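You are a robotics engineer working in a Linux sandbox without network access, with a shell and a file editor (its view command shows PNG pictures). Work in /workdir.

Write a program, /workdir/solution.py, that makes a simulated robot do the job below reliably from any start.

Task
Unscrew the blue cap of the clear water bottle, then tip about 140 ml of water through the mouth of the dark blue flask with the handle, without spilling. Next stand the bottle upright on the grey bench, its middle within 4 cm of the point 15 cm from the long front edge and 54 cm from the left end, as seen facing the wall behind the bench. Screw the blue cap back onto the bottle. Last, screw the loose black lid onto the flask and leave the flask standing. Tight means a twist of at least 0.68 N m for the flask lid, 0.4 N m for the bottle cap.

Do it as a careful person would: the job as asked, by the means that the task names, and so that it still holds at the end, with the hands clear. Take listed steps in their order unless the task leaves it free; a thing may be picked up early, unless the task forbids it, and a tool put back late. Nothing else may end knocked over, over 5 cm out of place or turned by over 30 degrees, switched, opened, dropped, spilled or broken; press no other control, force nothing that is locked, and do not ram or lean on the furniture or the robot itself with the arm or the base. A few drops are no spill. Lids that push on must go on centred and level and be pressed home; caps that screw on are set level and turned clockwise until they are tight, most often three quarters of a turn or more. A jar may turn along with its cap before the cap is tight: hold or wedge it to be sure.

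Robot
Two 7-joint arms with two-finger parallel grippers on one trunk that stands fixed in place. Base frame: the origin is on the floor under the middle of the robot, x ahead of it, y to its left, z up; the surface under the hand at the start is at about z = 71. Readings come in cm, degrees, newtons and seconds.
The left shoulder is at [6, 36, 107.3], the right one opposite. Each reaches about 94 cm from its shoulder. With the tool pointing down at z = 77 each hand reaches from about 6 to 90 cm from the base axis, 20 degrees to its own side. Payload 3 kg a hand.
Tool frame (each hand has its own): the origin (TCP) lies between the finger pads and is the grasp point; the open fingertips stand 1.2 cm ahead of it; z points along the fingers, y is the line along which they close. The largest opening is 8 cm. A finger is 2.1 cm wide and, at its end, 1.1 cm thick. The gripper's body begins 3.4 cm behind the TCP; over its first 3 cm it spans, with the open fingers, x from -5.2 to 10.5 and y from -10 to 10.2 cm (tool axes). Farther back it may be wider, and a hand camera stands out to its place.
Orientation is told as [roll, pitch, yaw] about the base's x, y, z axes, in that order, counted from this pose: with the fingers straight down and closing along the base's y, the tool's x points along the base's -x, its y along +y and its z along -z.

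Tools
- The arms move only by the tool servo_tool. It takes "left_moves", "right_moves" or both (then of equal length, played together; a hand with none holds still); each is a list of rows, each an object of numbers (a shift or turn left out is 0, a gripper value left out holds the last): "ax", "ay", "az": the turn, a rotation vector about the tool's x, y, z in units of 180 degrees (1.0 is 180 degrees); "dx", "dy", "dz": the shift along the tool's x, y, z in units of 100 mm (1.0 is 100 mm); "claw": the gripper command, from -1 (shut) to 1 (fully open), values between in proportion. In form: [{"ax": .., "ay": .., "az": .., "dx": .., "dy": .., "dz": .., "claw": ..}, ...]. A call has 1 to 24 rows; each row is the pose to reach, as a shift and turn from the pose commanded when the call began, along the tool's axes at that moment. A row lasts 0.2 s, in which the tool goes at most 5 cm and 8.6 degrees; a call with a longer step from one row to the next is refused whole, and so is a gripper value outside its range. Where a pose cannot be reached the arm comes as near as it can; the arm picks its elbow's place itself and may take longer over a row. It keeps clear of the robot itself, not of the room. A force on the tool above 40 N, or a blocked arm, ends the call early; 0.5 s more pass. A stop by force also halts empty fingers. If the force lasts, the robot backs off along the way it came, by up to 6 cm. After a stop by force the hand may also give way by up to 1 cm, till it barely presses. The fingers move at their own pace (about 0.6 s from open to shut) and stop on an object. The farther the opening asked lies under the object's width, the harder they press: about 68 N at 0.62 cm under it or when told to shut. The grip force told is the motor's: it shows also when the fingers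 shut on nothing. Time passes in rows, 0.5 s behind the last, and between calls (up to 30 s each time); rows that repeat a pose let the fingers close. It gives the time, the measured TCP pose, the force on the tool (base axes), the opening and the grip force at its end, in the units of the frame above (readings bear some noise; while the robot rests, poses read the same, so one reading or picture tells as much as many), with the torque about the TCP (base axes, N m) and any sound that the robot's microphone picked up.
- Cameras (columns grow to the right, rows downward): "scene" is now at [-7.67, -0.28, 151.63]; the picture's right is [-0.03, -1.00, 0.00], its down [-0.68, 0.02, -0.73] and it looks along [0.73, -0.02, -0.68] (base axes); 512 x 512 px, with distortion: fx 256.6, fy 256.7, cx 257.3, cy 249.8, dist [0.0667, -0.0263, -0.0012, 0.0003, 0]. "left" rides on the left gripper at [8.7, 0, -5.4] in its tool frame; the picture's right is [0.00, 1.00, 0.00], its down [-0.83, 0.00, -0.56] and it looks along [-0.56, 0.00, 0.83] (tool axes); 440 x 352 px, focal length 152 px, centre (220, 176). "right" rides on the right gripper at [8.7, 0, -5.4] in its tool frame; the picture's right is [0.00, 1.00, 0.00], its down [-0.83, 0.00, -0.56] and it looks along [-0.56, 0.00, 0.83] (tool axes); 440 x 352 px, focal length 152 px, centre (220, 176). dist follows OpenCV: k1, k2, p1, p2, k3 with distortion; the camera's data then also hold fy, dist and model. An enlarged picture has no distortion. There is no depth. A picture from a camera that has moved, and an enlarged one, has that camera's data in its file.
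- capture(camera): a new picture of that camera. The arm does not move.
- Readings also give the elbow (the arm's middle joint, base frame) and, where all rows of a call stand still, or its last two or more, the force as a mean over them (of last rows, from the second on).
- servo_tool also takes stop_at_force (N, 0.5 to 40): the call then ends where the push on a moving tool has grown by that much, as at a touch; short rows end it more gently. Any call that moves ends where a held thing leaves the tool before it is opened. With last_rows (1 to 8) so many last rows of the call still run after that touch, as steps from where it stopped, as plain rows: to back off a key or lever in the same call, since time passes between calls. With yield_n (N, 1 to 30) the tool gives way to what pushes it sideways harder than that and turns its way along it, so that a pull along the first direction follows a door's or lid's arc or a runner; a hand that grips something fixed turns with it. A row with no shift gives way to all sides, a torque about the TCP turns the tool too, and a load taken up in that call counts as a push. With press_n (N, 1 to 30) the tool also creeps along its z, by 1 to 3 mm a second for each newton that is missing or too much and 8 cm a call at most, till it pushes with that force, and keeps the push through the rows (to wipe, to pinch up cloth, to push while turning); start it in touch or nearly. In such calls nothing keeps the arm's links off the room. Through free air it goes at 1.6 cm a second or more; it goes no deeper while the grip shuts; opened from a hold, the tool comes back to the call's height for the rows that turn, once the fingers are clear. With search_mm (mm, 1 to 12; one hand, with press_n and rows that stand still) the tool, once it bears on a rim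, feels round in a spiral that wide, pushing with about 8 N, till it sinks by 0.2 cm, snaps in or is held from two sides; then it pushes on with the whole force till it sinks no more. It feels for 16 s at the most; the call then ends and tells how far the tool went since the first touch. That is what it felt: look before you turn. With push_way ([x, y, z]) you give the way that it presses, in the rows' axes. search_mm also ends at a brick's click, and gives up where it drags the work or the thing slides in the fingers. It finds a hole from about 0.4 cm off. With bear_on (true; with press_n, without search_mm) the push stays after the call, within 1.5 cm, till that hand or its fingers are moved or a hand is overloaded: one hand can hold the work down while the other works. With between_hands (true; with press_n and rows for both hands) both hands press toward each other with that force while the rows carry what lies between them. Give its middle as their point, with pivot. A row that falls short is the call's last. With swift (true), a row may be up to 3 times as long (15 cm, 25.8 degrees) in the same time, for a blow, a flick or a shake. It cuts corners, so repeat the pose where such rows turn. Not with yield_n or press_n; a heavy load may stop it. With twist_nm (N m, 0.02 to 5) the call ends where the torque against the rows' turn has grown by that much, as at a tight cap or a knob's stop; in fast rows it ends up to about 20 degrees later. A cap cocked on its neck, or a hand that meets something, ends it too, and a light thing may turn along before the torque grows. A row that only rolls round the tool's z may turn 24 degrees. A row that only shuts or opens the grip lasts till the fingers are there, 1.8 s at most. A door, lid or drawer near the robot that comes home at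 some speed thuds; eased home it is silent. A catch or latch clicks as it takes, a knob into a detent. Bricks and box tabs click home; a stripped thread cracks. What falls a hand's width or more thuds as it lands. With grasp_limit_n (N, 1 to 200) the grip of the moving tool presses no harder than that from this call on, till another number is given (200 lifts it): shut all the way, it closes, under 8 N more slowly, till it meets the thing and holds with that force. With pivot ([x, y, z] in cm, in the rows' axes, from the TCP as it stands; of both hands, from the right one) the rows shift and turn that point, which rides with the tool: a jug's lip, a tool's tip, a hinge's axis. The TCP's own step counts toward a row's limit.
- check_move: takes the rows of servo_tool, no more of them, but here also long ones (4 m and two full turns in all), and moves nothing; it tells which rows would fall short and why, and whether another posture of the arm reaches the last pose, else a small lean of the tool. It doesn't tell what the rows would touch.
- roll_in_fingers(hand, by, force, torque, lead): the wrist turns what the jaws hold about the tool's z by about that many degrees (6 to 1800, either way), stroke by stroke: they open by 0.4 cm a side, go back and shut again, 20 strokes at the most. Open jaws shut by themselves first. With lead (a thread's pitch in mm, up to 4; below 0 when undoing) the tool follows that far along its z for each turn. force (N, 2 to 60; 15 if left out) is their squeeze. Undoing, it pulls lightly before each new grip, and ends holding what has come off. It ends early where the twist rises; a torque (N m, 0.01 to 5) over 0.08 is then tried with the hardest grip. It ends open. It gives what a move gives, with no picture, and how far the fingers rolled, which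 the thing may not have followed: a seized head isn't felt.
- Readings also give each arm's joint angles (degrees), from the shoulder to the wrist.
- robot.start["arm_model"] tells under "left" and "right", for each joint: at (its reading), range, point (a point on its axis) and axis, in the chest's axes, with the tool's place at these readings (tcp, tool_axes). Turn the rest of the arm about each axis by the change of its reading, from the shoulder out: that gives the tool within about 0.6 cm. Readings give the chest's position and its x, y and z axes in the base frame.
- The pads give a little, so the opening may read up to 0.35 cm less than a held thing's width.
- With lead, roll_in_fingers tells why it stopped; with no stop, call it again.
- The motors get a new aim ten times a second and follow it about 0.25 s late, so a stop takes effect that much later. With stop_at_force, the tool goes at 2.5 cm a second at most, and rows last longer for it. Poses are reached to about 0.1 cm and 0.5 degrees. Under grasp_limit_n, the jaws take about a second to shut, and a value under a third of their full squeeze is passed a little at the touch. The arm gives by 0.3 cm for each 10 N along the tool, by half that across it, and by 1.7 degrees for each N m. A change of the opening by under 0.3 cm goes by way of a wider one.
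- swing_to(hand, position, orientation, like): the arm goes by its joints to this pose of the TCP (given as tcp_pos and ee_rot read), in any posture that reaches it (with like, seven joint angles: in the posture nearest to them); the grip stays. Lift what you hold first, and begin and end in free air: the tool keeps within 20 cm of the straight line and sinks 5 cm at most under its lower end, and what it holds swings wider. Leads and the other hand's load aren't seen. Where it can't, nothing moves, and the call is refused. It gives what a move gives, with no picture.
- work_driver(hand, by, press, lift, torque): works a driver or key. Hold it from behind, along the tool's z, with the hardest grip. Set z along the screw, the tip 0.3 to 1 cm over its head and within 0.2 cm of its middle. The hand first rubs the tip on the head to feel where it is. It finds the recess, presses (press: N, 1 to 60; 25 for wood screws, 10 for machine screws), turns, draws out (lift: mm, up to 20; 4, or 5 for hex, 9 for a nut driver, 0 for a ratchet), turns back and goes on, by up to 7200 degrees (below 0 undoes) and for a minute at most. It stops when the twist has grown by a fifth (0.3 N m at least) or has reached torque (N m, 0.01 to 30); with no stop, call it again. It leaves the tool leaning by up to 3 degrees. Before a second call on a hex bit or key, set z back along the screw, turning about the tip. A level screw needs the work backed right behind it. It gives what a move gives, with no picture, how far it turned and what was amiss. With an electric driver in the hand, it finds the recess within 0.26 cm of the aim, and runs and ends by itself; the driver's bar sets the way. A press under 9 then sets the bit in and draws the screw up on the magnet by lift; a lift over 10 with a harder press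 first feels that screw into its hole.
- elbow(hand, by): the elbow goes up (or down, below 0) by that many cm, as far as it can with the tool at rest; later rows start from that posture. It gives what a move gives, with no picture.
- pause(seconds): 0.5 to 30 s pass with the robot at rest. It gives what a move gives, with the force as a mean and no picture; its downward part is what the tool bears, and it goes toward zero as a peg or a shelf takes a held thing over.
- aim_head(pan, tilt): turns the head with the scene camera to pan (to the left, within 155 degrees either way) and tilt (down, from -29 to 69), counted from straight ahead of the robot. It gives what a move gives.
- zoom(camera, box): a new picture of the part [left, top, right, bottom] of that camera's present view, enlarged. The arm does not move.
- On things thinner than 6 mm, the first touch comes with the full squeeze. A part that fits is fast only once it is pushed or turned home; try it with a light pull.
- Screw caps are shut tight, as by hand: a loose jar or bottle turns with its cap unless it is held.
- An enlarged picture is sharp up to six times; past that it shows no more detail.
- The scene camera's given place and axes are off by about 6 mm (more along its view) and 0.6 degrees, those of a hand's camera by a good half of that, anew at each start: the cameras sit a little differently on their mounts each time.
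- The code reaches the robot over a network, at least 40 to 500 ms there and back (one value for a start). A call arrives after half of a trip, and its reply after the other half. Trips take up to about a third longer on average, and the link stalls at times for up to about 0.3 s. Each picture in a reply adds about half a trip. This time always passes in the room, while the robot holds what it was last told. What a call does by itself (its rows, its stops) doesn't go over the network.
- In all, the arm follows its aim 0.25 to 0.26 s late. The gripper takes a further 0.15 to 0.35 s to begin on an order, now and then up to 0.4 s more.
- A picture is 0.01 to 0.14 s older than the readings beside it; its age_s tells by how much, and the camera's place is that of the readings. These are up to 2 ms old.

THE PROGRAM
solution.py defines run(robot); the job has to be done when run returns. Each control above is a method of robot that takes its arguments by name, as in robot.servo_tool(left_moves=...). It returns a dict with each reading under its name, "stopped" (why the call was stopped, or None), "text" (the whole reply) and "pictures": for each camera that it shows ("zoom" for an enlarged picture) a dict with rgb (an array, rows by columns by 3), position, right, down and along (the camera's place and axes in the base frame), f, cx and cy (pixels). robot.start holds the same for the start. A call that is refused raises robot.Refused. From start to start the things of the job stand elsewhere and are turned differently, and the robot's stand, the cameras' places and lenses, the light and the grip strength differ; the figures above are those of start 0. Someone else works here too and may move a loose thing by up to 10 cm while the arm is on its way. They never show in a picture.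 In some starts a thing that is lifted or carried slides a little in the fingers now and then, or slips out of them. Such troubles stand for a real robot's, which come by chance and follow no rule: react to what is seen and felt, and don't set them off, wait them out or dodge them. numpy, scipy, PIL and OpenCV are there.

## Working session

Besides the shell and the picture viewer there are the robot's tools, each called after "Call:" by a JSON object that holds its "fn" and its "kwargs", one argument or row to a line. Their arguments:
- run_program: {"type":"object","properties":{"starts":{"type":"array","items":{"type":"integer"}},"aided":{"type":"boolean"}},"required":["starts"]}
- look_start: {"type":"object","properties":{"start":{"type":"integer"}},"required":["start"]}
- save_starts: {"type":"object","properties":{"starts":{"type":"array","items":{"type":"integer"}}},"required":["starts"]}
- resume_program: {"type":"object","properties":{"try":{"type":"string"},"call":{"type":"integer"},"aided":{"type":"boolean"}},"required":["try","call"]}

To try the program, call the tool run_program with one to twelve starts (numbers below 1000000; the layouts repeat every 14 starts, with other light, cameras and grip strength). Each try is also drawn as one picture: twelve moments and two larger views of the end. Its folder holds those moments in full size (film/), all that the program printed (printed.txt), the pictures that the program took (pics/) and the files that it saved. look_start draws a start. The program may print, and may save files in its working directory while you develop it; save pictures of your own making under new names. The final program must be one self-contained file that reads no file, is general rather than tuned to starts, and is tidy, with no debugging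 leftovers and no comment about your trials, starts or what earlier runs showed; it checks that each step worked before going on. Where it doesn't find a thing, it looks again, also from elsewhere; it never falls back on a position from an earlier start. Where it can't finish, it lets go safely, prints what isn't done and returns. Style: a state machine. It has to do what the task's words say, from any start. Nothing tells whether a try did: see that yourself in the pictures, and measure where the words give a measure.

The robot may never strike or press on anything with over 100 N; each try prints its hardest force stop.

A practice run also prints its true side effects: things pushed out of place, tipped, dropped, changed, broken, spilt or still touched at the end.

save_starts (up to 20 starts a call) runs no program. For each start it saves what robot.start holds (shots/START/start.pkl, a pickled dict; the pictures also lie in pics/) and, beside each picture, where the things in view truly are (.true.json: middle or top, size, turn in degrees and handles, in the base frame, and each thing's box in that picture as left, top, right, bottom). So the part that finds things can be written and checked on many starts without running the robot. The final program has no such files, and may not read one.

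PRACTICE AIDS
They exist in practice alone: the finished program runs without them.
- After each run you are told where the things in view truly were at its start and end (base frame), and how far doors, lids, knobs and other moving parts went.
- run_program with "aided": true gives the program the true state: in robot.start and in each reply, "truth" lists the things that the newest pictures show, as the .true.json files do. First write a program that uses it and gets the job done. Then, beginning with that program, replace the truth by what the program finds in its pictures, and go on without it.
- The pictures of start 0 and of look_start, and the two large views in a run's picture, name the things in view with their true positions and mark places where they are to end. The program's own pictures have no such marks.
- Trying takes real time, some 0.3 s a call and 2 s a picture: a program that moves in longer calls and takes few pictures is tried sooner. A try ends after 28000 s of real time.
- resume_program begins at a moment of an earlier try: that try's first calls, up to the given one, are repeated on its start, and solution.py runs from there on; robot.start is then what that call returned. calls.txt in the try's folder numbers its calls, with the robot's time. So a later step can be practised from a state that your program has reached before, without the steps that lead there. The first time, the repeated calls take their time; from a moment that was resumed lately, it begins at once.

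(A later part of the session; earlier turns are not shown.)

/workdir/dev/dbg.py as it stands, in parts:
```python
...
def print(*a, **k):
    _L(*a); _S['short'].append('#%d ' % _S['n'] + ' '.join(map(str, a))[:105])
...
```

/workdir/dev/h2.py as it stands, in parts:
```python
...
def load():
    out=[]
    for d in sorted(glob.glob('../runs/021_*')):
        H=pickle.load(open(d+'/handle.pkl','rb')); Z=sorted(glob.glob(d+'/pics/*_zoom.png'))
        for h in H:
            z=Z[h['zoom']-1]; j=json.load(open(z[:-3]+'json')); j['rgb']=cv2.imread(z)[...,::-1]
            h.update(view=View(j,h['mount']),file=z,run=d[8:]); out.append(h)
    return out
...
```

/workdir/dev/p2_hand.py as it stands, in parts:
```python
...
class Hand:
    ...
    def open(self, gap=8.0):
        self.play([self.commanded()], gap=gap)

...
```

Call:
{"fn": "run_program", "kwargs": {
  "starts": [400,401,402,403,404,405,406,407,408,409,410,411]
}}

```text
start 400: the program ran to its end; ended at 514 s after 241 calls; force stops 0; side effects: none; picture: runs/022_start400/film.png
truly, at the start (base frame, cm): water bottle middle [54.2, 25.0, 82.5], turned 8.0 degrees; flask middle [58.6, 10.0, 79.5], turned -170.0 degrees; bench front top [60.0, 9.0, 71.0], turned -90.0 degrees; bottle cap middle [54.2, 25.0, 93.6], turned 8.0 degrees
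truly, at the end (base frame, cm): water bottle middle [60.7, 24.5, 82.5], turned 4.0 degrees; flask middle [53.2, 2.4, 79.5], turned -93.0 degrees; bench front top [60.0, 9.0, 71.0], turned -90.0 degrees; bottle cap middle [60.7, 24.5, 93.7], turned 35.0 degrees; flask lid middle [53.3, 4.5, 89.9], turned -63.0 degrees
truly, parts that move: right front corner flap turns from 0 (shut) to 90 (open) degrees: 0 at the start, 0 to 0 on the way, 0 at the end; front wall turns from 0 (shut) to 90 (open) degrees: 0 at the start, 0 to 0 on the way, 0 at the end; front wall turns from 0 (shut) to 90 (open) degrees: 0 at the start, 0 to 0 on the way, 0 at the end; front wall turns from 0 (shut) to 90 (open) degrees: 0 at the start, 0 to 0 on the way, 0 at the end; left front corner flap tab turns from 0 (shut) to 60 (open) degrees: -0 at the start, -0 to -0 on the way, 0 at the end; left front corner flap turns from 0 (shut) to 90 (open) degrees: 3.6 at the start, 3.6 to 3.6 on the way, 3.6 at the end; left front corner flap turns from 0 (shut) to 90 (open) degrees: 1.1 at the start, 1.1 to 1.1 on the way, 1.1 at the end; left front corner flap turns from 0 (shut) to 90 (open) degrees: 3.6 at the start, 3.6 to 3.6 on the way, 3.6 at the end
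#107 Poured about 136 ml.
#166 screwed cap True T ['0.69 '] off [-0.02,0.06,0.03]
#230 screwed lid True T ['1.04 '] off [0.03,-0.11,-0.05]
#241 All steps are done.
sim 514 real 2425

start 401: the program ran to its end; ended at 485 s after 230 calls; force stops 0; side effects: none; picture: runs/022_start401/film.png
truly, at the start (base frame, cm): water bottle middle [46.9, 24.2, 82.5], turned -91.0 degrees; flask middle [66.4, 10.4, 79.5], turned 69.0 degrees; bench front top [55.0, 9.0, 71.0], turned -90.0 degrees; bottle cap middle [46.9, 24.2, 93.6], turned -91.0 degrees
truly, at the end (base frame, cm): water bottle middle [56.2, 23.5, 82.5], turned -85.0 degrees; flask middle [50.4, 2.2, 79.5], turned -39.0 degrees; bench front top [55.0, 9.0, 71.0], turned -90.0 degrees; bottle cap middle [56.2, 23.5, 93.7], turned 11.0 degrees; flask lid middle [48.8, 3.5, 89.9], turned -64.0 degrees
truly, parts that move: right front corner flap turns from 0 (shut) to 90 (open) degrees: 0 at the start, 0 to 0 on the way, 0 at the end; right front corner flap tab turns from 0 (shut) to 60 (open) degrees: 0.1 at the start, 0.1 to 0.1 on the way, 0.1 at the end; right front corner flap turns from 0 (shut) to 90 (open) degrees: 0 at the start, 0 to 0 on the way, 0 at the end; right front corner flap turns from 0 (shut) to 90 (open) degrees: 0 at the start, 0 to 0 on the way, 0 at the end; front wall turns from 0 (shut) to 90 (open) degrees: 0 at the start, 0 to 0 on the way, 0 at the end; front wall turns from 0 (shut) to 90 (open) degrees: 0 at the start, 0 to 0 on the way, 0 at the end; left front corner flap turns from 0 (shut) to 90 (open) degrees: 3.6 at the start, 3.6 to 3.6 on the way, 3.6 at the end; right side wall turns from 0 (shut) to 90 (open) degrees: 0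 at the start, 0 to 0 on the way, 0 at the end
#104 Poured about 141 ml.
#156 screwed cap True T ['0.59 '] off [0.03,-0.03,0.07]
#219 screwed lid True T ['0.97 '] off [0.04,-0.16,-0.01]
#230 All steps are done.
sim 484 real 2265

start 402: the program ran to its end; ended at 489 s after 241 calls; force stops 0; side effects: none; picture: runs/022_start402/film.png
truly, at the start (base frame, cm): water bottle middle [63.7, 18.1, 82.5], turned -18.0 degrees; flask middle [70.6, 1.2, 79.5], turned -173.0 degrees; bench front top [60.0, 4.0, 71.0], turned -90.0 degrees; bottle cap middle [63.7, 18.1, 93.6], turned -18.0 degrees; flask lid middle [59.0, -17.9, 72.8], turned -90.0 degrees; marker cap middle [75.0, -28.9, 72.0], turned 179.0 degrees
truly, at the end (base frame, cm): water bottle middle [61.6, 19.5, 82.5], turned -20.0 degrees; flask middle [55.0, -1.4, 79.5], turned -78.0 degrees; bench front top [60.0, 4.0, 71.0], turned -90.0 degrees; bottle cap middle [61.6, 19.5, 93.7], turned 69.0 degrees; flask lid middle [54.5, 0.6, 89.9], turned -47.0 degrees
truly, parts that move: right front corner flap turns from 0 (shut) to 90 (open) degrees: 0 at the start, 0 to 0 on the way, 0 at the end; front wall turns from 0 (shut) to 90 (open) degrees: 0 at the start, 0 to 0 on the way, 0 at the end; right front corner flap tab turns from 0 (shut) to 60 (open) degrees: 0.1 at the start, 0.1 to 0.1 on the way, 0.1 at the end; right front corner flap turns from 0 (shut) to 90 (open) degrees: 0 at the start, 0 to 0 on the way, 0 at the end; right front corner flap turns from 0 (shut) to 90 (open) degrees: 0 at the start, 0 to 0 on the way, 0 at the end; front wall turns from 0 (shut) to 90 (open) degrees: 0 at the start, 0 to 0 on the way, 0 at the end; front wall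 turns from 0 (shut) to 90 (open) degrees: 0 at the start, 0 to 0 on the way, 0 at the end; left front corner flap turns from 0 (shut) to 90 (open) degrees: 3.6 at the start, 3.6 to 3.6 on the way, 3.6 at the end
#113 Poured about 140 ml.
#166 screwed cap True T ['0.62 '] off [-0.02,0.08,0.07]
#230 screwed lid True T ['1.00 '] off [0.09,0.04,-0.05]
#241 All steps are done.
sim 488 real 2347

start 403: the program ran to its end; ended at 553 s after 295 calls; force stops 0; side effects: none; picture: runs/022_start403/film.png
truly, at the start (base frame, cm): water bottle middle [48.6, 18.7, 82.5], turned 47.0 degrees; flask middle [47.1, -5.5, 79.5], turned -127.0 degrees; bench front top [55.0, 4.0, 71.0], turned -90.0 degrees; bottle cap middle [48.6, 18.7, 93.6], turned 47.0 degrees
truly, at the end (base frame, cm): water bottle middle [57.1, 19.9, 82.5], turned 34.0 degrees; flask middle [48.4, -3.2, 79.5], turned -92.0 degrees; bench front top [55.0, 4.0, 71.0], turned -90.0 degrees; bottle cap middle [57.1, 19.9, 93.7], turned 72.0 degrees; flask lid middle [48.4, -1.1, 89.9], turned -58.0 degrees
truly, parts that move: right front corner flap turns from 0 (shut) to 90 (open) degrees: 0 at the start, 0 to 0 on the way, 0 at the end; front wall turns from 0 (shut) to 90 (open) degrees: 0 at the start, 0 to 0 on the way, 0 at the end; front wall turns from 0 (shut) to 90 (open) degrees: 0 at the start, 0 to 0 on the way, 0 at the end; front wall turns from 0 (shut) to 90 (open) degrees: 0 at the start, 0 to 0 on the way, 0 at the end; left front corner flap tab turns from 0 (shut) to 60 (open) degrees: -0 at the start, -0 to -0 on the way, -0 at the end; left front corner flap turns from 0 (shut) to 90 (open) degrees: 3.6 at the start, 3.6 to 3.6 on the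 way, 3.6 at the end; left front corner flap turns from 0 (shut) to 90 (open) degrees: 3.6 at the start, 3.6 to 3.6 on the way, 3.6 at the end; left front corner flap turns from 0 (shut) to 90 (open) degrees: 1.1 at the start, 1.1 to 1.1 on the way, 1.1 at the end
#101 Poured about 128 ml.
#129 heard: thud
#129 Trying "set_cap" anew: stopped in row 7 (right hand): the held thing left the tool; the commanded pose is
#129 The cap has left the hand.
#222 screwed cap True T ['0.62 '] off [0.11,-0.02,-0.01]
#284 screwed lid True T ['0.99 '] off [0.05,-0.11,0.01]
#295 All steps are done.
sim 552 real 2216

start 404: the program ran to its end; ended at 717 s after 336 calls; force stops 0; side effects: none; picture: runs/022_start404/film.png
truly, at the start (base frame, cm): water bottle middle [54.4, 20.8, 82.5], turned -161.0 degrees; flask middle [61.2, 0.5, 79.5], turned 99.0 degrees; bench front top [55.0, 4.0, 71.0], turned -90.0 degrees; bottle cap middle [54.4, 20.8, 93.6], turned -161.0 degrees
truly, at the end (base frame, cm): water bottle middle [56.2, 20.0, 82.5], turned -170.0 degrees; flask middle [49.8, -2.4, 79.5], turned -35.0 degrees; bench front top [55.0, 4.0, 71.0], turned -90.0 degrees; bottle cap middle [56.2, 20.0, 93.7], turned -66.0 degrees; flask lid middle [48.1, -1.2, 89.9], turned -61.0 degrees; mobile phone middle [75.3, 20.0, 71.5], turned -20.0 degrees
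truly, parts that move: right front corner flap tab turns from 0 (shut) to 60 (open) degrees: 0.1 at the start, 0.1 to 0.1 on the way, 0.1 at the end; right front corner flap turns from 0 (shut) to 90 (open) degrees: 0 at the start, 0 to 0 on the way, 0 at the end; right front corner flap turns from 0 (shut) to 90 (open) degrees: 0 at the start, 0 to 0 on the way, 0 at the end; front wall turns from 0 (shut) to 90 (open) degrees: 0 at the start, 0 to 0 on the way, 0 at the end; front wall turns from 0 (shut) to 90 (open) degrees: 0 at the start, 0 to 0 on the way, 0 at the end; left front corner flap turns from 0 (shut) to 90 (open) degrees: 3.6 at the start, 3.6 to 3.6 on the way, 3.6 at the end; right side wall front tab turns from 0 (shut) to 60 (open) degrees: 0.1 at the start, 0.1 to 0.1 on the way, 0.1 at the end; left front corner flap tab turns from 0 (shut) to 60 (open) degrees: -0 at the start, -0 to -0 on the way, -0 at the end
#68 heard: thud
#68 Trying "park_cap" anew: stopped in row 10 (right hand): the held thing left the tool; the commanded pose 
#68 The cap has left the hand.
#185 Poured about 134 ml.
#193  row 6 (row 6: joint 1 at its end (1 is at the shoulder); short by 0.6 cm and 2.0 degrees)
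#193 Trying "stand_bottle" anew: the right hand fell short of its aim.
#249 screwed cap True T ['0.58 '] off [0.15,0.03,0.05]
#312 screwed lid True T ['0.95 '] off [0.11,-0.07,-0.03]
#321  row 4 (row 4: joint 1 at its end (1 is at the shoulder); short by 2.5 cm and 1.0 degrees)
#321 Trying "inspect" anew: the right hand fell short of its aim.
#324  row 4 (row 4: joint 1 at its end (1 is at the shoulder); short by 2.2 cm and 1.0 degrees)
#324 Trying "inspect" anew: the right hand fell short of its aim.
#327  row 4 (row 4: joint 1 at its end (1 is at the shoulder); short by 2.2 cm and 1.0 degrees)
#327 Trying "inspect" anew: the right hand fell short of its aim.
#330  row 4 (row 4: joint 1 at its end (1 is at the shoulder); short by 2.2 cm and 1.0 degrees)
#330 Trying "inspect" anew: the right hand fell short of its aim.
#333  row 4 (row 4: joint 1 at its end (1 is at the shoulder); short by 2.6 cm and 1.0 degrees)
#333 Trying "inspect" anew: the right hand fell short of its aim.
#336  row 4 (row 4: joint 1 at its end (1 is at the shoulder); short by 1.9 cm and 1.0 degrees)
#336 Trying "inspect" anew: the right hand fell short of its aim.
#336 Giving up: the step "inspect" keeps failing.
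#336 All steps are done.
sim 717 real 2610

start 405: the program ran to its end; ended at 442 s after 229 calls; force stops 0; side effects: none; picture: runs/022_start405/film.png
truly, at the start (base frame, cm): water bottle middle [53.0, 21.6, 82.5], turned -119.0 degrees; flask middle [51.9, -4.7, 79.5], turned 14.0 degrees; bench front top [60.0, 4.0, 71.0], turned -90.0 degrees; bottle cap middle [53.0, 21.6, 93.6], turned -119.0 degrees
truly, at the end (base frame, cm): water bottle middle [61.0, 19.1, 82.5], turned -116.0 degrees; flask middle [55.3, -2.3, 79.5], turned -36.0 degrees; bench front top [60.0, 4.0, 71.0], turned -90.0 degrees; bottle cap middle [61.0, 19.1, 93.7], turned -24.0 degrees; flask lid middle [53.6, -1.0, 89.9], turned -63.0 degrees
truly, parts that move: right front corner flap turns from 0 (shut) to 90 (open) degrees: 0 at the start, 0 to 0 on the way, 0 at the end; right front corner flap tab turns from 0 (shut) to 60 (open) degrees: 0.1 at the start, 0.1 to 0.1 on the way, 0.1 at the end; right front corner flap turns from 0 (shut) to 90 (open) degrees: 0 at the start, 0 to 0 on the way, 0 at the end; right front corner flap turns from 0 (shut) to 90 (open) degrees: 0 at the start, 0 to 0 on the way, 0 at the end; front wall turns from 0 (shut) to 90 (open) degrees: 0 at the start, 0 to 0 on the way, 0 at the end; front wall turns from 0 (shut) to 90 (open) degrees: 0 at the start, 0 to 0 on the way, 0 at the end; left front corner flap tab turns from 0 (shut) to 60 (open) degrees: -0 at the start, -0 to -0 on the way, -0 at the end; left front corner flap turns from 0 (shut) to 90 (open) degrees: 3.6 at the start, 3.6 to 3.6 on the way, 3.6 at the end
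#101 Poured about 140 ml.
#154 screwed cap True T ['0.61 '] off [0.14,0.07,-0.03]
#218 screwed lid True T ['0.99 '] off [0.08,0.01,0.00]
#229 All steps are done.
sim 442 real 2271

start 406: the program ran to its end; ended at 497 s after 237 calls; force stops 0; side effects: none; picture: runs/022_start406/film.png
truly, at the start (base frame, cm): water bottle middle [65.5, 16.9, 82.5], turned 157.0 degrees; flask middle [52.1, 3.5, 79.5], turned 13.0 degrees; bench front top [60.0, -1.0, 71.0], turned -90.0 degrees; bottle cap middle [65.5, 16.9, 93.6], turned 157.0 degrees
truly, at the end (base frame, cm): water bottle middle [62.0, 15.7, 82.5], turned 155.0 degrees; flask middle [55.3, -6.6, 79.5], turned -36.0 degrees; bench front top [60.0, -1.0, 71.0], turned -90.0 degrees; bottle cap middle [62.0, 15.7, 93.7], turned -115.0 degrees; flask lid middle [53.6, -5.3, 89.9], turned -61.0 degrees
truly, parts that move: front wall turns from 0 (shut) to 90 (open) degrees: 0 at the start, 0 to 0 on the way, 0 at the end; left front corner flap turns from 0 (shut) to 90 (open) degrees: 3.6 at the start, 3.6 to 3.6 on the way, 3.6 at the end; right front corner flap turns from 0 (shut) to 90 (open) degrees: 0 at the start, 0 to 0 on the way, 0 at the end; left front corner flap tab turns from 0 (shut) to 60 (open) degrees: -0 at the start, -0 to -0 on the way, 0 at the end; left front corner flap turns from 0 (shut) to 90 (open) degrees: 3.6 at the start, 3.6 to 3.6 on the way, 3.6 at the end; left front corner flap turns from 0 (shut) to 90 (open) degrees: 1.1 at the start, 1.1 to 1.1 on the way, 1.1 at the end; left side wall turns from 0 (shut) to 90 (open) degrees: 2.2 at the start, 2.2 to 2.2 on the way, 2.2 at the end; front wall turns from 0 (shut) to 90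 (open) degrees: 0 at the start, 0 to 0 on the way, 0 at the end
#107 Poured about 137 ml.
#162 screwed cap True T ['0.58 '] off [0.12,0.04,-0.04]
#226 screwed lid True T ['1.09 '] off [0.11,-0.14,0.01]
#237 All steps are done.
sim 496 real 2148

start 407: the program ran to its end; ended at 448 s after 233 calls; force stops 0; side effects: none; picture: runs/022_start407/film.png
truly, at the start (base frame, cm): water bottle middle [55.3, 15.5, 82.5], turned 36.0 degrees; flask middle [67.3, -3.5, 79.5], turned 5.0 degrees; bench front top [60.0, -1.0, 71.0], turned -90.0 degrees; bottle cap middle [55.3, 15.5, 93.6], turned 36.0 degrees
truly, at the end (base frame, cm): water bottle middle [62.2, 14.8, 82.5], turned 35.0 degrees; flask middle [55.0, -7.4, 79.5], turned -40.0 degrees; bench front top [60.0, -1.0, 71.0], turned -90.0 degrees; bottle cap middle [62.2, 14.8, 93.7], turned 130.0 degrees; flask lid middle [53.4, -6.0, 89.9], turned -62.0 degrees
truly, parts that move: right front corner flap tab turns from 0 (shut) to 60 (open) degrees: 0.1 at the start, 0.1 to 0.1 on the way, 0.1 at the end; right front corner flap turns from 0 (shut) to 90 (open) degrees: 0 at the start, 0 to 0 on the way, 0 at the end; right front corner flap turns from 0 (shut) to 90 (open) degrees: 0 at the start, 0 to 0 on the way, 0 at the end; front wall turns from 0 (shut) to 90 (open) degrees: 0 at the start, 0 to 0 on the way, 0 at the end; front wall turns from 0 (shut) to 90 (open) degrees: 0 at the start, 0 to 0 on the way, 0 at the end; left front corner flap turns from 0 (shut) to 90 (open) degrees: 3.6 at the start, 3.6 to 3.6 on the way, 3.6 at the end; left front corner flap tab turns from 0 (shut) to 60 (open) degrees: -0 at the start, -0 to -0 on the way, -0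 at the end; left front corner flap turns from 0 (shut) to 90 (open) degrees: 3.6 at the start, 3.6 to 3.6 on the way, 3.6 at the end
#104 Poured about 148 ml.
#159 screwed cap True T ['0.61 '] off [0.12,-0.12,-0.02]
#222 screwed lid True T ['0.98 '] off [-0.08,0.10,-0.02]
#233 All steps are done.
sim 447 real 2200

start 408: the program ran to its end; ended at 473 s after 232 calls; force stops 0; side effects: none; picture: runs/022_start408/film.png
truly, at the start (base frame, cm): water bottle middle [51.4, 18.8, 82.5], turned 151.0 degrees; flask middle [49.7, 0.2, 79.5], turned 164.0 degrees; bench front top [55.0, 4.0, 71.0], turned -90.0 degrees; bottle cap middle [51.4, 18.8, 93.6], turned 151.0 degrees
truly, at the end (base frame, cm): water bottle middle [56.9, 19.9, 82.5], turned 155.0 degrees; flask middle [48.2, -3.1, 79.5], turned -92.0 degrees; bench front top [55.0, 4.0, 71.0], turned -90.0 degrees; bottle cap middle [56.9, 19.9, 93.7], turned -114.0 degrees; flask lid middle [48.2, -1.0, 89.9], turned -57.0 degrees; wrapped mint middle [73.2, 64.8, 71.4], turned -145.0 degrees
truly, parts that move: right front corner flap turns from 0 (shut) to 90 (open) degrees: 0 at the start, 0 to 0 on the way, 0 at the end; front wall turns from 0 (shut) to 90 (open) degrees: 0 at the start, 0 to 0 on the way, 0 at the end; left front corner flap turns from 0 (shut) to 90 (open) degrees: 3.6 at the start, 3.6 to 3.6 on the way, 3.6 at the end; right front corner flap tab turns from 0 (shut) to 60 (open) degrees: 0.1 at the start, 0.1 to 0.1 on the way, 0.1 at the end; right front corner flap turns from 0 (shut) to 90 (open) degrees: 0 at the start, 0 to 0 on the way, 0 at the end; right front corner flap turns from 0 (shut) to 90 (open) degrees: 0 at the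 start, 0 to 0 on the way, 0 at the end; front wall turns from 0 (shut) to 90 (open) degrees: 0 at the start, 0 to 0 on the way, 0 at the end; front wall turns from 0 (shut) to 90 (open) degrees: 0 at the start, 0 to 0 on the way, 0 at the end
#104 Poured about 135 ml.
#159 screwed cap True T ['0.58 '] off [0.08,-0.02,0.04]
#221 screwed lid True T ['1.02 '] off [0.10,-0.06,-0.05]
#232 All steps are done.
sim 472 real 2159

start 409: the program ran to its end; ended at 456 s after 235 calls; force stops 0; side effects: none; picture: runs/022_start409/film.png
truly, at the start (base frame, cm): water bottle middle [61.1, 18.4, 82.5], turned 27.0 degrees; flask middle [49.3, 3.0, 79.5], turned -83.0 degrees; bench front top [55.0, 4.0, 71.0], turned -90.0 degrees; bottle cap middle [61.1, 18.4, 93.6], turned 27.0 degrees
truly, at the end (base frame, cm): water bottle middle [57.0, 20.0, 82.5], turned 35.0 degrees; flask middle [48.7, -3.1, 79.5], turned -90.0 degrees; bench front top [55.0, 4.0, 71.0], turned -90.0 degrees; bottle cap middle [57.0, 20.0, 93.7], turned 129.0 degrees; flask lid middle [48.7, -0.9, 89.9], turned -64.0 degrees
truly, parts that move: front wall turns from 0 (shut) to 90 (open) degrees: 0 at the start, 0 to 0 on the way, 0 at the end; right front corner flap turns from 0 (shut) to 90 (open) degrees: 0 at the start, 0 to 0 on the way, 0 at the end; left front corner flap turns from 0 (shut) to 90 (open) degrees: 3.6 at the start, 3.6 to 3.6 on the way, 3.6 at the end; left side wall turns from 0 (shut) to 90 (open) degrees: 2.5 at the start, 2.5 to 2.5 on the way, 2.5 at the end; left front corner flap turns from 0 (shut) to 90 (open) degrees: 3.6 at the start, 3.6 to 3.6 on the way, 3.6 at the end; front wall turns from 0 (shut) to 90 (open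) degrees: 0 at the start, 0 to 0 on the way, 0 at the end; left side wall turns from 0 (shut) to 90 (open) degrees: 2.2 at the start, 2.2 to 2.2 on the way, 2.2 at the end; left side wall turns from 0 (shut) to 90 (open) degrees: 2.5 at the start, 2.5 to 2.5 on the way, 2.5 at the end
#107 Poured about 143 ml.
#160 screwed cap True T ['0.59 '] off [0.13,-0.00,0.07]
#224 screwed lid True T ['1.05 '] off [0.04,-0.06,-0.04]
#235 All steps are done.
sim 456 real 2369

start 410: the program ran to its end; ended at 434 s after 230 calls; force stops 0; side effects: none; picture: runs/022_start410/film.png
truly, at the start (base frame, cm): water bottle middle [49.1, 24.4, 82.5], turned -83.0 degrees; flask middle [49.8, 5.6, 79.5], turned 140.0 degrees; bench front top [50.0, 9.0, 71.0], turned -90.0 degrees; bottle cap middle [49.1, 24.4, 93.6], turned -83.0 degrees
truly, at the end (base frame, cm): water bottle middle [52.9, 24.2, 82.5], turned -85.0 degrees; flask middle [44.3, 1.4, 79.5], turned -95.0 degrees; bench front top [50.0, 9.0, 71.0], turned -90.0 degrees; bottle cap middle [52.9, 24.2, 93.7], turned 13.0 degrees; flask lid middle [44.4, 3.5, 89.9], turned -62.0 degrees
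truly, parts that move: right front corner flap turns from 0 (shut) to 90 (open) degrees: 0 at the start, 0 to 0 on the way, 0 at the end; front wall turns from 0 (shut) to 90 (open) degrees: 0 at the start, 0 to 0 on the way, 0 at the end; right front corner flap turns from 0 (shut) to 90 (open) degrees: 0 at the start, 0 to 0 on the way, 0 at the end; right front corner flap turns from 0 (shut) to 90 (open) degrees: 0 at the start, 0 to 0 on the way, 0 at the end; front wall turns from 0 (shut) to 90 (open) degrees: 0 at the start, 0 to 0 on the way, 0 at the end; front wall turns from 0 (shut) to 90 (open) degrees: 0 at the start, 0 to 0 on the way, 0 at the end; left front corner flap tab turns from 0 (shut) to 60 (open) degrees: -0 at the start, -0 to -0 on the way, -0 at the end; left front corner flap turns from 0 (shut) to 90 (open) degrees: 3.6 at the start, 3.6 to 3.6 on the way, 3.6 at the end
#101 Poured about 136 ml.
#156 screwed cap True T ['0.61 '] off [0.03,-0.07,-0.10]
#219 screwed lid True T ['0.99 '] off [-0.00,0.05,-0.00]
#230 All steps are done.
sim 434 real 1994

start 411: the program ran to its end; ended at 496 s after 265 calls; force stops 0; side effects: none; picture: runs/022_start411/film.png
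truly, at the start (base frame, cm): water bottle middle [66.4, 20.5, 82.5], turned -18.0 degrees; flask middle [77.6, 0.7, 79.5], turned -105.0 degrees; bench front top [75.0, 4.0, 71.0], turned -90.0 degrees; bottle cap middle [66.4, 20.5, 93.6], turned -18.0 degrees
truly, at the end (base frame, cm): water bottle middle [75.2, 18.0, 82.5], turned -26.0 degrees; flask middle [67.9, -3.7, 79.5], turned -101.0 degrees; bench front top [75.0, 4.0, 71.0], turned -90.0 degrees; bottle cap middle [75.2, 18.0, 93.7], turned 59.0 degrees; flask lid middle [68.2, -1.6, 89.9], turned -70.0 degrees
truly, parts that move: right front corner flap tab turns from 0 (shut) to 60 (open) degrees: 0.1 at the start, 0.1 to 0.1 on the way, 0.1 at the end; right front corner flap turns from 0 (shut) to 90 (open) degrees: 0 at the start, 0 to 0 on the way, 0 at the end; right front corner flap turns from 0 (shut) to 90 (open) degrees: 0 at the start, 0 to 0 on the way, 0 at the end; front wall turns from 0 (shut) to 90 (open) degrees: 0 at the start, 0 to 0 on the way, 0 at the end; front wall turns from 0 (shut) to 90 (open) degrees: 0 at the start, 0 to 0 on the way, 0 at the end; left front corner flap turns from 0 (shut) to 90 (open) degrees: 3.6 at the start, 3.6 to 3.6 on the way, 3.6 at the end; left front corner flap tab turns from 0 (shut) to 60 (open) degrees: -0 at the start, -0 to -0 on the way, 0 at the end; left front corner flap turns from 0 (shut) to 90 (open) degrees: 3.6 at the start, 3.6 to 3.6 on the way, 3.6 at the end
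#116 Poured about 135 ml.
#181 screwed cap True T ['0.59 '] off [-0.13,0.06,0.10]
#254 screwed lid True T ['1.10 '] off [0.13,-0.05,-0.06]
#265 All steps are done.
sim 496 real 2355
```

```bash
cd /workdir; python3 - <<'E'
import pickle,numpy as np
np.set_printoptions(precision=0,suppress=True,linewidth=200)
for r in ('404','408'):
    T=pickle.load(open(f'runs/022_start{r}/trace.pkl','rb')); last=None
    print(r)
    for t in T:
        if 'q' in t:
            w=t['who'].split('>')[0]
            if w!=last: print(t['n'],w,np.array(t['q']['right']),np.array(t['q']['left']))
            last=w
s=pickle.load(open('shots/0/start.pkl','rb'))
for j in s['arm_model']['right']['joints'] if 'joints' in s['arm_model']['right'] else s['arm_model']['right']: print(j)
E
sed -n '/^66 /,/^135 /p' runs/022_start404/log.txt | cut -c1-170 | grep -v "  see\| z[0-9]* see"
```

```text
404
1 survey [  8. -25.  -2. 134.  -1.  71.   6.] [  4. -16.  -2. 114.  -0.  82.   2.]
13 calibrate [ 21.   3.  11. 110.  -1.  67.   1.] [ -4. -13. -16. 119.  -4.  73. -19.]
22 move_flask [ 13.  21.  20.  96.  -8.  65. -87.] [ -4. -13. -16. 119.  -4.  73. -19.]
40 take_bottle [ 37.  31.   9.  76.  -5.  73. -63.] [ -4. -13. -16. 119.  -4.  73. -19.]
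52 unscrew_cap [ 37.  31.   9.  76.  -5.  73. -63.] [ -0.  40.  -5. 132. 106.  91.   9.]
67 park_cap [ 39.  42.  15.  69. -11.  70. -56.] [ -0.  40.  -5. 132. 106.  91.   9.]
69 find_cap [ 18.  17.   5. 107.  -2.  56. -59.] [ -0.  40.  -5. 132. 106.  91.   9.]
79 make_way [ 29.  16.  -7. 105.   2.  60.  89.] [ -0.  34.  -5. 135. 106.  90.  11.]
99 take_cap [ 20.  35.  24.  83. -15.  65. -84.] [-15.  43. -17. 119.  87. 103.  18.]
111 turn_cap_over [ 51.  30. -10.  89. -17.  56.  82.] [-15.  43. -17. 119.  87. 103.  18.]
140 lift_bottle [ 86. -50. -77. 137. -53.  70. -51.] [-15.  42. -17. 119.  86. 103.  18.]
143 move_flask [127. -45. -84. 120. -47.  73. -59.] [-15.  42. -17. 119.  86. 103.  18.]
160 lift_bottle [147. -41. -94. 110. -43.  72.  32.] [-15.  42. -17. 119.  86. 103.  18.]
165 pour [147. -41. -94. 110. -43.  72.  32.] [ 15.  30.   1. 131. 139.  75. -43.]
186 stand_bottle [147. -41. -94. 110. -43.  72.  32.] [ 16.  30.   0. 132. 140.  75. -43.]
194 take_bottle [164. -62. -91.  92. -62.  88.   4.] [ -8.  39.  -9. 132.  95.  95.  10.]
210 take_cap [ 58.  43. -15.  64.  10.  75. -95.] [ -1.  40.  -3. 129. 106.  89.  10.]
223 set_cap [ 45. -10. -43. 143.  -9.  44. -83.] [ -2.  40.  -3. 129. 106.  89.  10.]
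232 screw_cap [ 60.  46. -18.  70.  14.  66. -97.] [ -2.  40.  -3. 129. 106.  89.  10.]
250 hold_flask [ 61.  44. -21.  65.  15.  74. -14.] [ -2.  41.  -3. 129. 106.  89.  11.]
271 take_lid [ 86.   6. -47. 125.   6.  51. -94.] [  13.   35.   16.  140.  146.   79. -184.]
285 set_lid [  80.   12.  -59.  134.   15.   41. -101.] [  13.   35.   16.  140.  146.   79. -184.]
294 screw_lid [  83.   19.  -44.  127.   20.   41. -104.] [  13.   35.   16.  139.  146.   79. -184.]
313 inspect [108.  14. -71. 124.  17.  53.  71.] [  13.   35.   16.  139.  146.   79. -184.]
408
1 survey [  8. -25.  -2. 134.  -1.  71.   6.] [  7. -14.   5. 118.   1.  76.  12.]
13 calibrate [ 24.  -9.  13. 124.   2.  65.  -2.] [ -5. -13. -15. 119.  -3.  73. -19.]
22 move_flask [ 26.   7.  10. 114.  -2.  59. -90.] [ -5. -13. -15. 119.  -3.  73. -19.]
40 take_bottle [ 27.  25.  21.  87.  -9.  69. -60.] [ -5. -12. -15. 119.  -3.  73. -19.]
52 unscrew_cap [ 27.  25.  21.  87.  -9.  69. -60.] [  1.  38.  -4. 137. 108.  91.   6.]
67 park_cap [ 30.  36.  26.  82. -17.  66. -51.] [  1.  38.  -4. 137. 108.  91.   5.]
74 lift_bottle [  2.  20.  24. 105. -10.  57. -84.] [  1.  38.  -4. 137. 108.  91.   5.]
81 pour [ 18.   8.  22. 113.  -4.  59.   6.] [ 16.  30.  -1. 131. 140.  75. -42.]
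105 stand_bottle [ 18.   8.  22. 113.  -4.  59.   6.] [ 17.  30.  -1. 131. 140.  76. -42.]
117 take_cap [ 25.  40.  30.  68. -19.  76. -56.] [  1.  41.  -5. 128. 108.  90.  11.]
131 set_cap [ -2.  22.  28. 107. -13.  54. -82.] [  1.  41.  -5. 128. 108.  90.  11.]
141 screw_cap [ 28.  50.  31.  68. -25.  69. -79.] [  1.  41.  -5. 128. 108.  90.  11.]
160 hold_flask [ 38.  44.  16.  64. -12.  74.  -1.] [  1.  41.  -5. 128. 107.  90.  12.]
181 take_lid [ 32.   5.   8. 125.  -1.  50. -89.] [  15.   34.   13.  138.  140.   79. -180.]
195 set_lid [ 24.   6.  -4. 134.   0.  40. -90.] [  15.   34.   13.  138.  140.   79. -180.]
204 screw_lid [ 33.  14.   6. 128.  -3.  38. -88.] [  15.   34.   12.  138.  140.   79. -180.]
222 inspect [ 46.   5.  -7. 124.   1.  51.  79.] [  15.   34.   12.  138.  140.   79. -180.]
at
range
point
axis
slides
tcp
tool_axes
66 t121 unscrew_cap>take_off R8 stop=6 [54.62,20.76,96.69] y110 l0.5 F[-0.4,-0.2,0.9] T0.00 g3.11/64 
67 t123 park_cap>put_down R3  [54.72,20.71,99.46] y110 l0.5 F[0.3,-0.5,-0.8] T-0.05 g3.11/64 
68 t126 park_cap>put_down R10  [63.76,-12.39,99.62] y82 l0.2 F[-0.2,0.3,-0.6] T0.00 g0.00/46 STOP row 10 (right hand): the held thing left the tool; the commanded pose is
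Trying "park_cap" anew: stopped in row 10 (right hand): the held thing left the tool; the commanded pose is now the measured one.
The cap has left the hand.
69 t128 find_cap>free_right R1  [63.76,-12.37,99.63] y83 l0.2 F[0.01,-0.04,0.05] T-0.04 g7.99/0 
70 t130 find_cap>hover R6  [63.77,-12.40,102.46] y112 l0.1 F[-0.1,0.0,-0.9] T-0.02 g7.99/0 
72 t134 find_cap>hover R14  [63.78,-12.35,102.55] y202 l0.3 F[0.0,0.1,0.4] T0.00 g7.99/0 
74 t138 find_cap>hover R13  [63.81,-12.41,102.48] y108 l0.4 F[1.2,0.9,1.6] T0.01 g7.99/0 
75 t142 find_cap>hover R12  [63.76,-12.37,102.50] y22 l0.4 F[0.1,0.3,-0.2] T0.02 g7.99/0 
77 t146 find_cap>hover R14  [63.69,-12.35,102.46] y-68 l0.2 F[1.3,-0.2,-0.3] T0.02 g7.99/0 
79 t148 make_way>raise_bottle L3  [54.32,20.86,84.06] az-70 t0.3 F[-0.5,-0.3,-2.7] T0.01 g6.10/29 
80 t151 make_way>carry_bottle L13  [56.53,42.01,84.05] az-70 t0.1 F[0.1,0.7,-2.5] T0.01 g6.10/28 
81 t155 make_way>hover R13  [64.19,-13.37,100.91] y26 l0.0 F[0.7,-0.4,1.1] T-0.01 g7.99/0 
82 t158 make_way>hover R12  [64.52,-14.27,99.49] y112 l0.1 F[-0.6,-0.3,-0.3] T-0.03 g7.99/0 
86 t165 make_way>hover R18  [48.16,-1.29,99.50] y-10 l0.3 F[-0.6,-0.2,-0.4] T0.02 g7.99/0 
87 t167 make_way>hover R3  [48.07,-1.45,97.16] y-10 l0.3 F[0.0,-0.2,-1.0] T0.00 g7.99/0 
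89 t171 make_way>reach_down R6 stop=8 [48.17,-1.35,90.73] y-11 l0.1 F[0.8,-0.4,-0.1] T-0.03 g7.99/0 
91 t173 make_way>reach_down R4 stop=8 [48.28,-1.39,87.20] y-11 l0.1 F[0.3,0.2,0.3] T-0.03 g7.99/0 
92 t175 make_way>reach_down R1 gras=40.0 [48.25,-1.38,87.22] y-11 l0.1 F[-0.09,-0.18,-0.08] T0.03 g6.52/39 
93 t177 make_way>carry_flask R3  [48.25,-1.43,87.97] y-11 l0.0 F[0.5,0.3,-2.3] T0.02 g6.52/39 
94 t179 make_way>carry_flask R6  [51.57,-7.31,88.07] y-11 l0.0 F[0.4,0.6,-2.6] T0.00 g6.52/39 
95 t181 make_way>carry_flask R8 stop=4 [51.69,-7.27,87.23] y-11 l0.0 F[0.8,-0.8,-2.0] T0.02 g6.52/39 STOP7 
96 t182 make_way>free_right R1  [51.71,-7.26,87.23] y-11 l0.0 F[-0.08,-0.25,-0.48] T0.01 g8.02/0 
97 t184 make_way>free_right R5  [51.65,-7.39,99.41] y-11 l0.2 F[0.3,0.2,-0.6] T0.01 g8.02/0 
99 t190 take_cap>hover R20  [61.78,7.71,99.43] y130 l0.1 F[0.3,-1.0,-0.9] T0.01 g8.02/0 
102 t192 take_cap>pick_up R1  [61.81,7.74,99.47] y130 l0.1 F[-0.19,0.04,-0.1] T0.01 g5.84/0 
103 t196 take_cap>hover R13  [61.44,8.48,99.50] y46 l10.4 F[-0.5,-0.6,-0.8] T-0.02 g5.84/0 
104 t199 take_cap>hover R12  [61.07,9.14,99.50] y-30 l20.0 F[0.4,-0.1,0.1] T0.02 g5.84/0 
105 t201 take_cap>hover R6  [60.93,9.00,84.43] y-30 l20.0 F[0.5,0.2,-0.3] T0.05 g5.84/0 
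107 t206 take_cap>reach_down R6 stop=8 [60.97,9.13,77.04] y-30 l19.9 F[0.0,-0.4,0.6] T0.00 g5.84/0 
109 t209 take_cap>reach_down R5 stop=8 [61.07,9.23,72.82] y-30 l19.9 F[-0.2,0.0,-0.2] T0.01 g5.84/0 
110 t211 take_cap>reach_down R1 gras=60.0 [61.05,9.25,72.80] y-30 l19.9 F[-0.17,-0.01,-0.05] T0.03 g3.06/65 
111 t213 turn_cap_over>put_down R8  [61.00,9.43,99.64] y-30 l19.9 F[0.7,-0.7,-0.4] T0.01 g3.05/64 
112 t216 turn_cap_over>put_down R12  [51.82,-34.32,99.59] y0 l20.0 F[0.1,-0.6,0.3] T-0.02 g3.05/64 
113 t219 turn_cap_over>put_down R8  [51.76,-34.30,75.20] y0 l20.0 F[-0.2,0.3,0.3] T0.01 g3.06/64 
114 t222 turn_cap_over>put_down R11 stop=4 [51.66,-34.37,72.77] y0 l19.9 F[-0.4,0.6,-0.2] T0.01 g3.05/64 STOP11
115 t224 turn_cap_over>put_down R1  [51.66,-34.36,72.77] y0 l19.9 F[-0.22,0.13,0.35] T-0.03 g4.59/0 
116 t226 turn_cap_over>put_down R5  [51.49,-34.25,82.78] y0 l20.2 F[0.9,-0.4,-1.0] T0.00 g4.59/0 
118 t228 turn_cap_over R1  [51.51,-34.23,82.83] y0 l20.2 F[0.09,0.01,0.18] T-0.01 g6.96/0 
119 t230 turn_cap_over R6  [51.46,-34.39,99.48] y0 l20.2 F[0.9,-0.8,-0.2] T-0.02 g6.96/0 
120 t234 turn_cap_over R17  [51.70,-34.36,99.51] y92 l0.3 F[-0.4,-0.4,0.8] T0.00 g6.96/0 
121 t237 turn_cap_over R7  [51.60,-34.29,79.75] y92 l0.1 F[-0.3,-0.1,-0.2] T0.00 g6.96/0 
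122 t239 turn_cap_over R9  [51.72,-34.45,76.71] y92 l50.0 F[0.1,0.6,0.0] T0.02 g6.96/0 
123 t242 turn_cap_over R6 stop=4 [51.64,-34.41,72.85] y92 l50.0 F[0.9,-0.1,0.3] T0.01 g6.96/0 
124 t245 turn_cap_over R1 gras=30.0 [51.65,-34.39,72.85] y92 l50.0 F[-0.02,0.05,0.0] T0.00 g3.18/25 
125 t247 turn_cap_over R3  [51.59,-34.49,75.79] y92 l50.0 F[0.0,-0.7,0.5] T-0.01 g3.18/25 
126 t250 turn_cap_over R13  [51.76,-35.59,75.83] y92 l32.8 F[-0.6,-0.9,-1.0] T-0.01 g3.18/25 
127 t254 turn_cap_over R12 stop=3 [51.68,-35.55,72.79] y92 l33.1 F[0.1,0.5,-0.6] T-0.03 g3.18/25 STOP12
128 t255 turn_cap_over R1  [51.69,-35.54,72.79] y92 l33.1 F[0.08,-0.14,0.13] T-0.04 g6.94/0 
129 t256 turn_cap_over R3  [51.63,-35.56,76.83] y92 l33.0 F[-0.6,-0.2,-0.2] T-0.03 g6.94/0 
130 t260 turn_cap_over R13  [51.72,-34.40,77.66] y92 l49.9 F[0.4,0.6,1.0] T-0.05 g6.94/0 
131 t263 turn_cap_over R7 stop=4 [51.66,-34.31,72.84] y92 l49.9 F[-0.1,-0.2,0.3] T0.00 g6.94/0 
132 t266 turn_cap_over R1 gras=30.0 [51.68,-34.30,72.84] y92 l49.9 F[0.04,-0.03,0.02] T0.02 g3.33/31 
133 t267 turn_cap_over R3  [51.66,-34.32,75.91] y92 l49.9 F[0.0,-1.2,-1.3] T0.02 g3.33/31 
134 t271 turn_cap_over R13  [51.62,-34.58,74.95] y92 l32.9 F[0.2,0.5,0.3] T-0.04 g3.33/31 
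135 t274 turn_cap_over R10 stop=3 [51.66,-34.48,72.83] y92 l32.9 F[0.5,0.4,0.2] T-0.04 g3.33/32 
```

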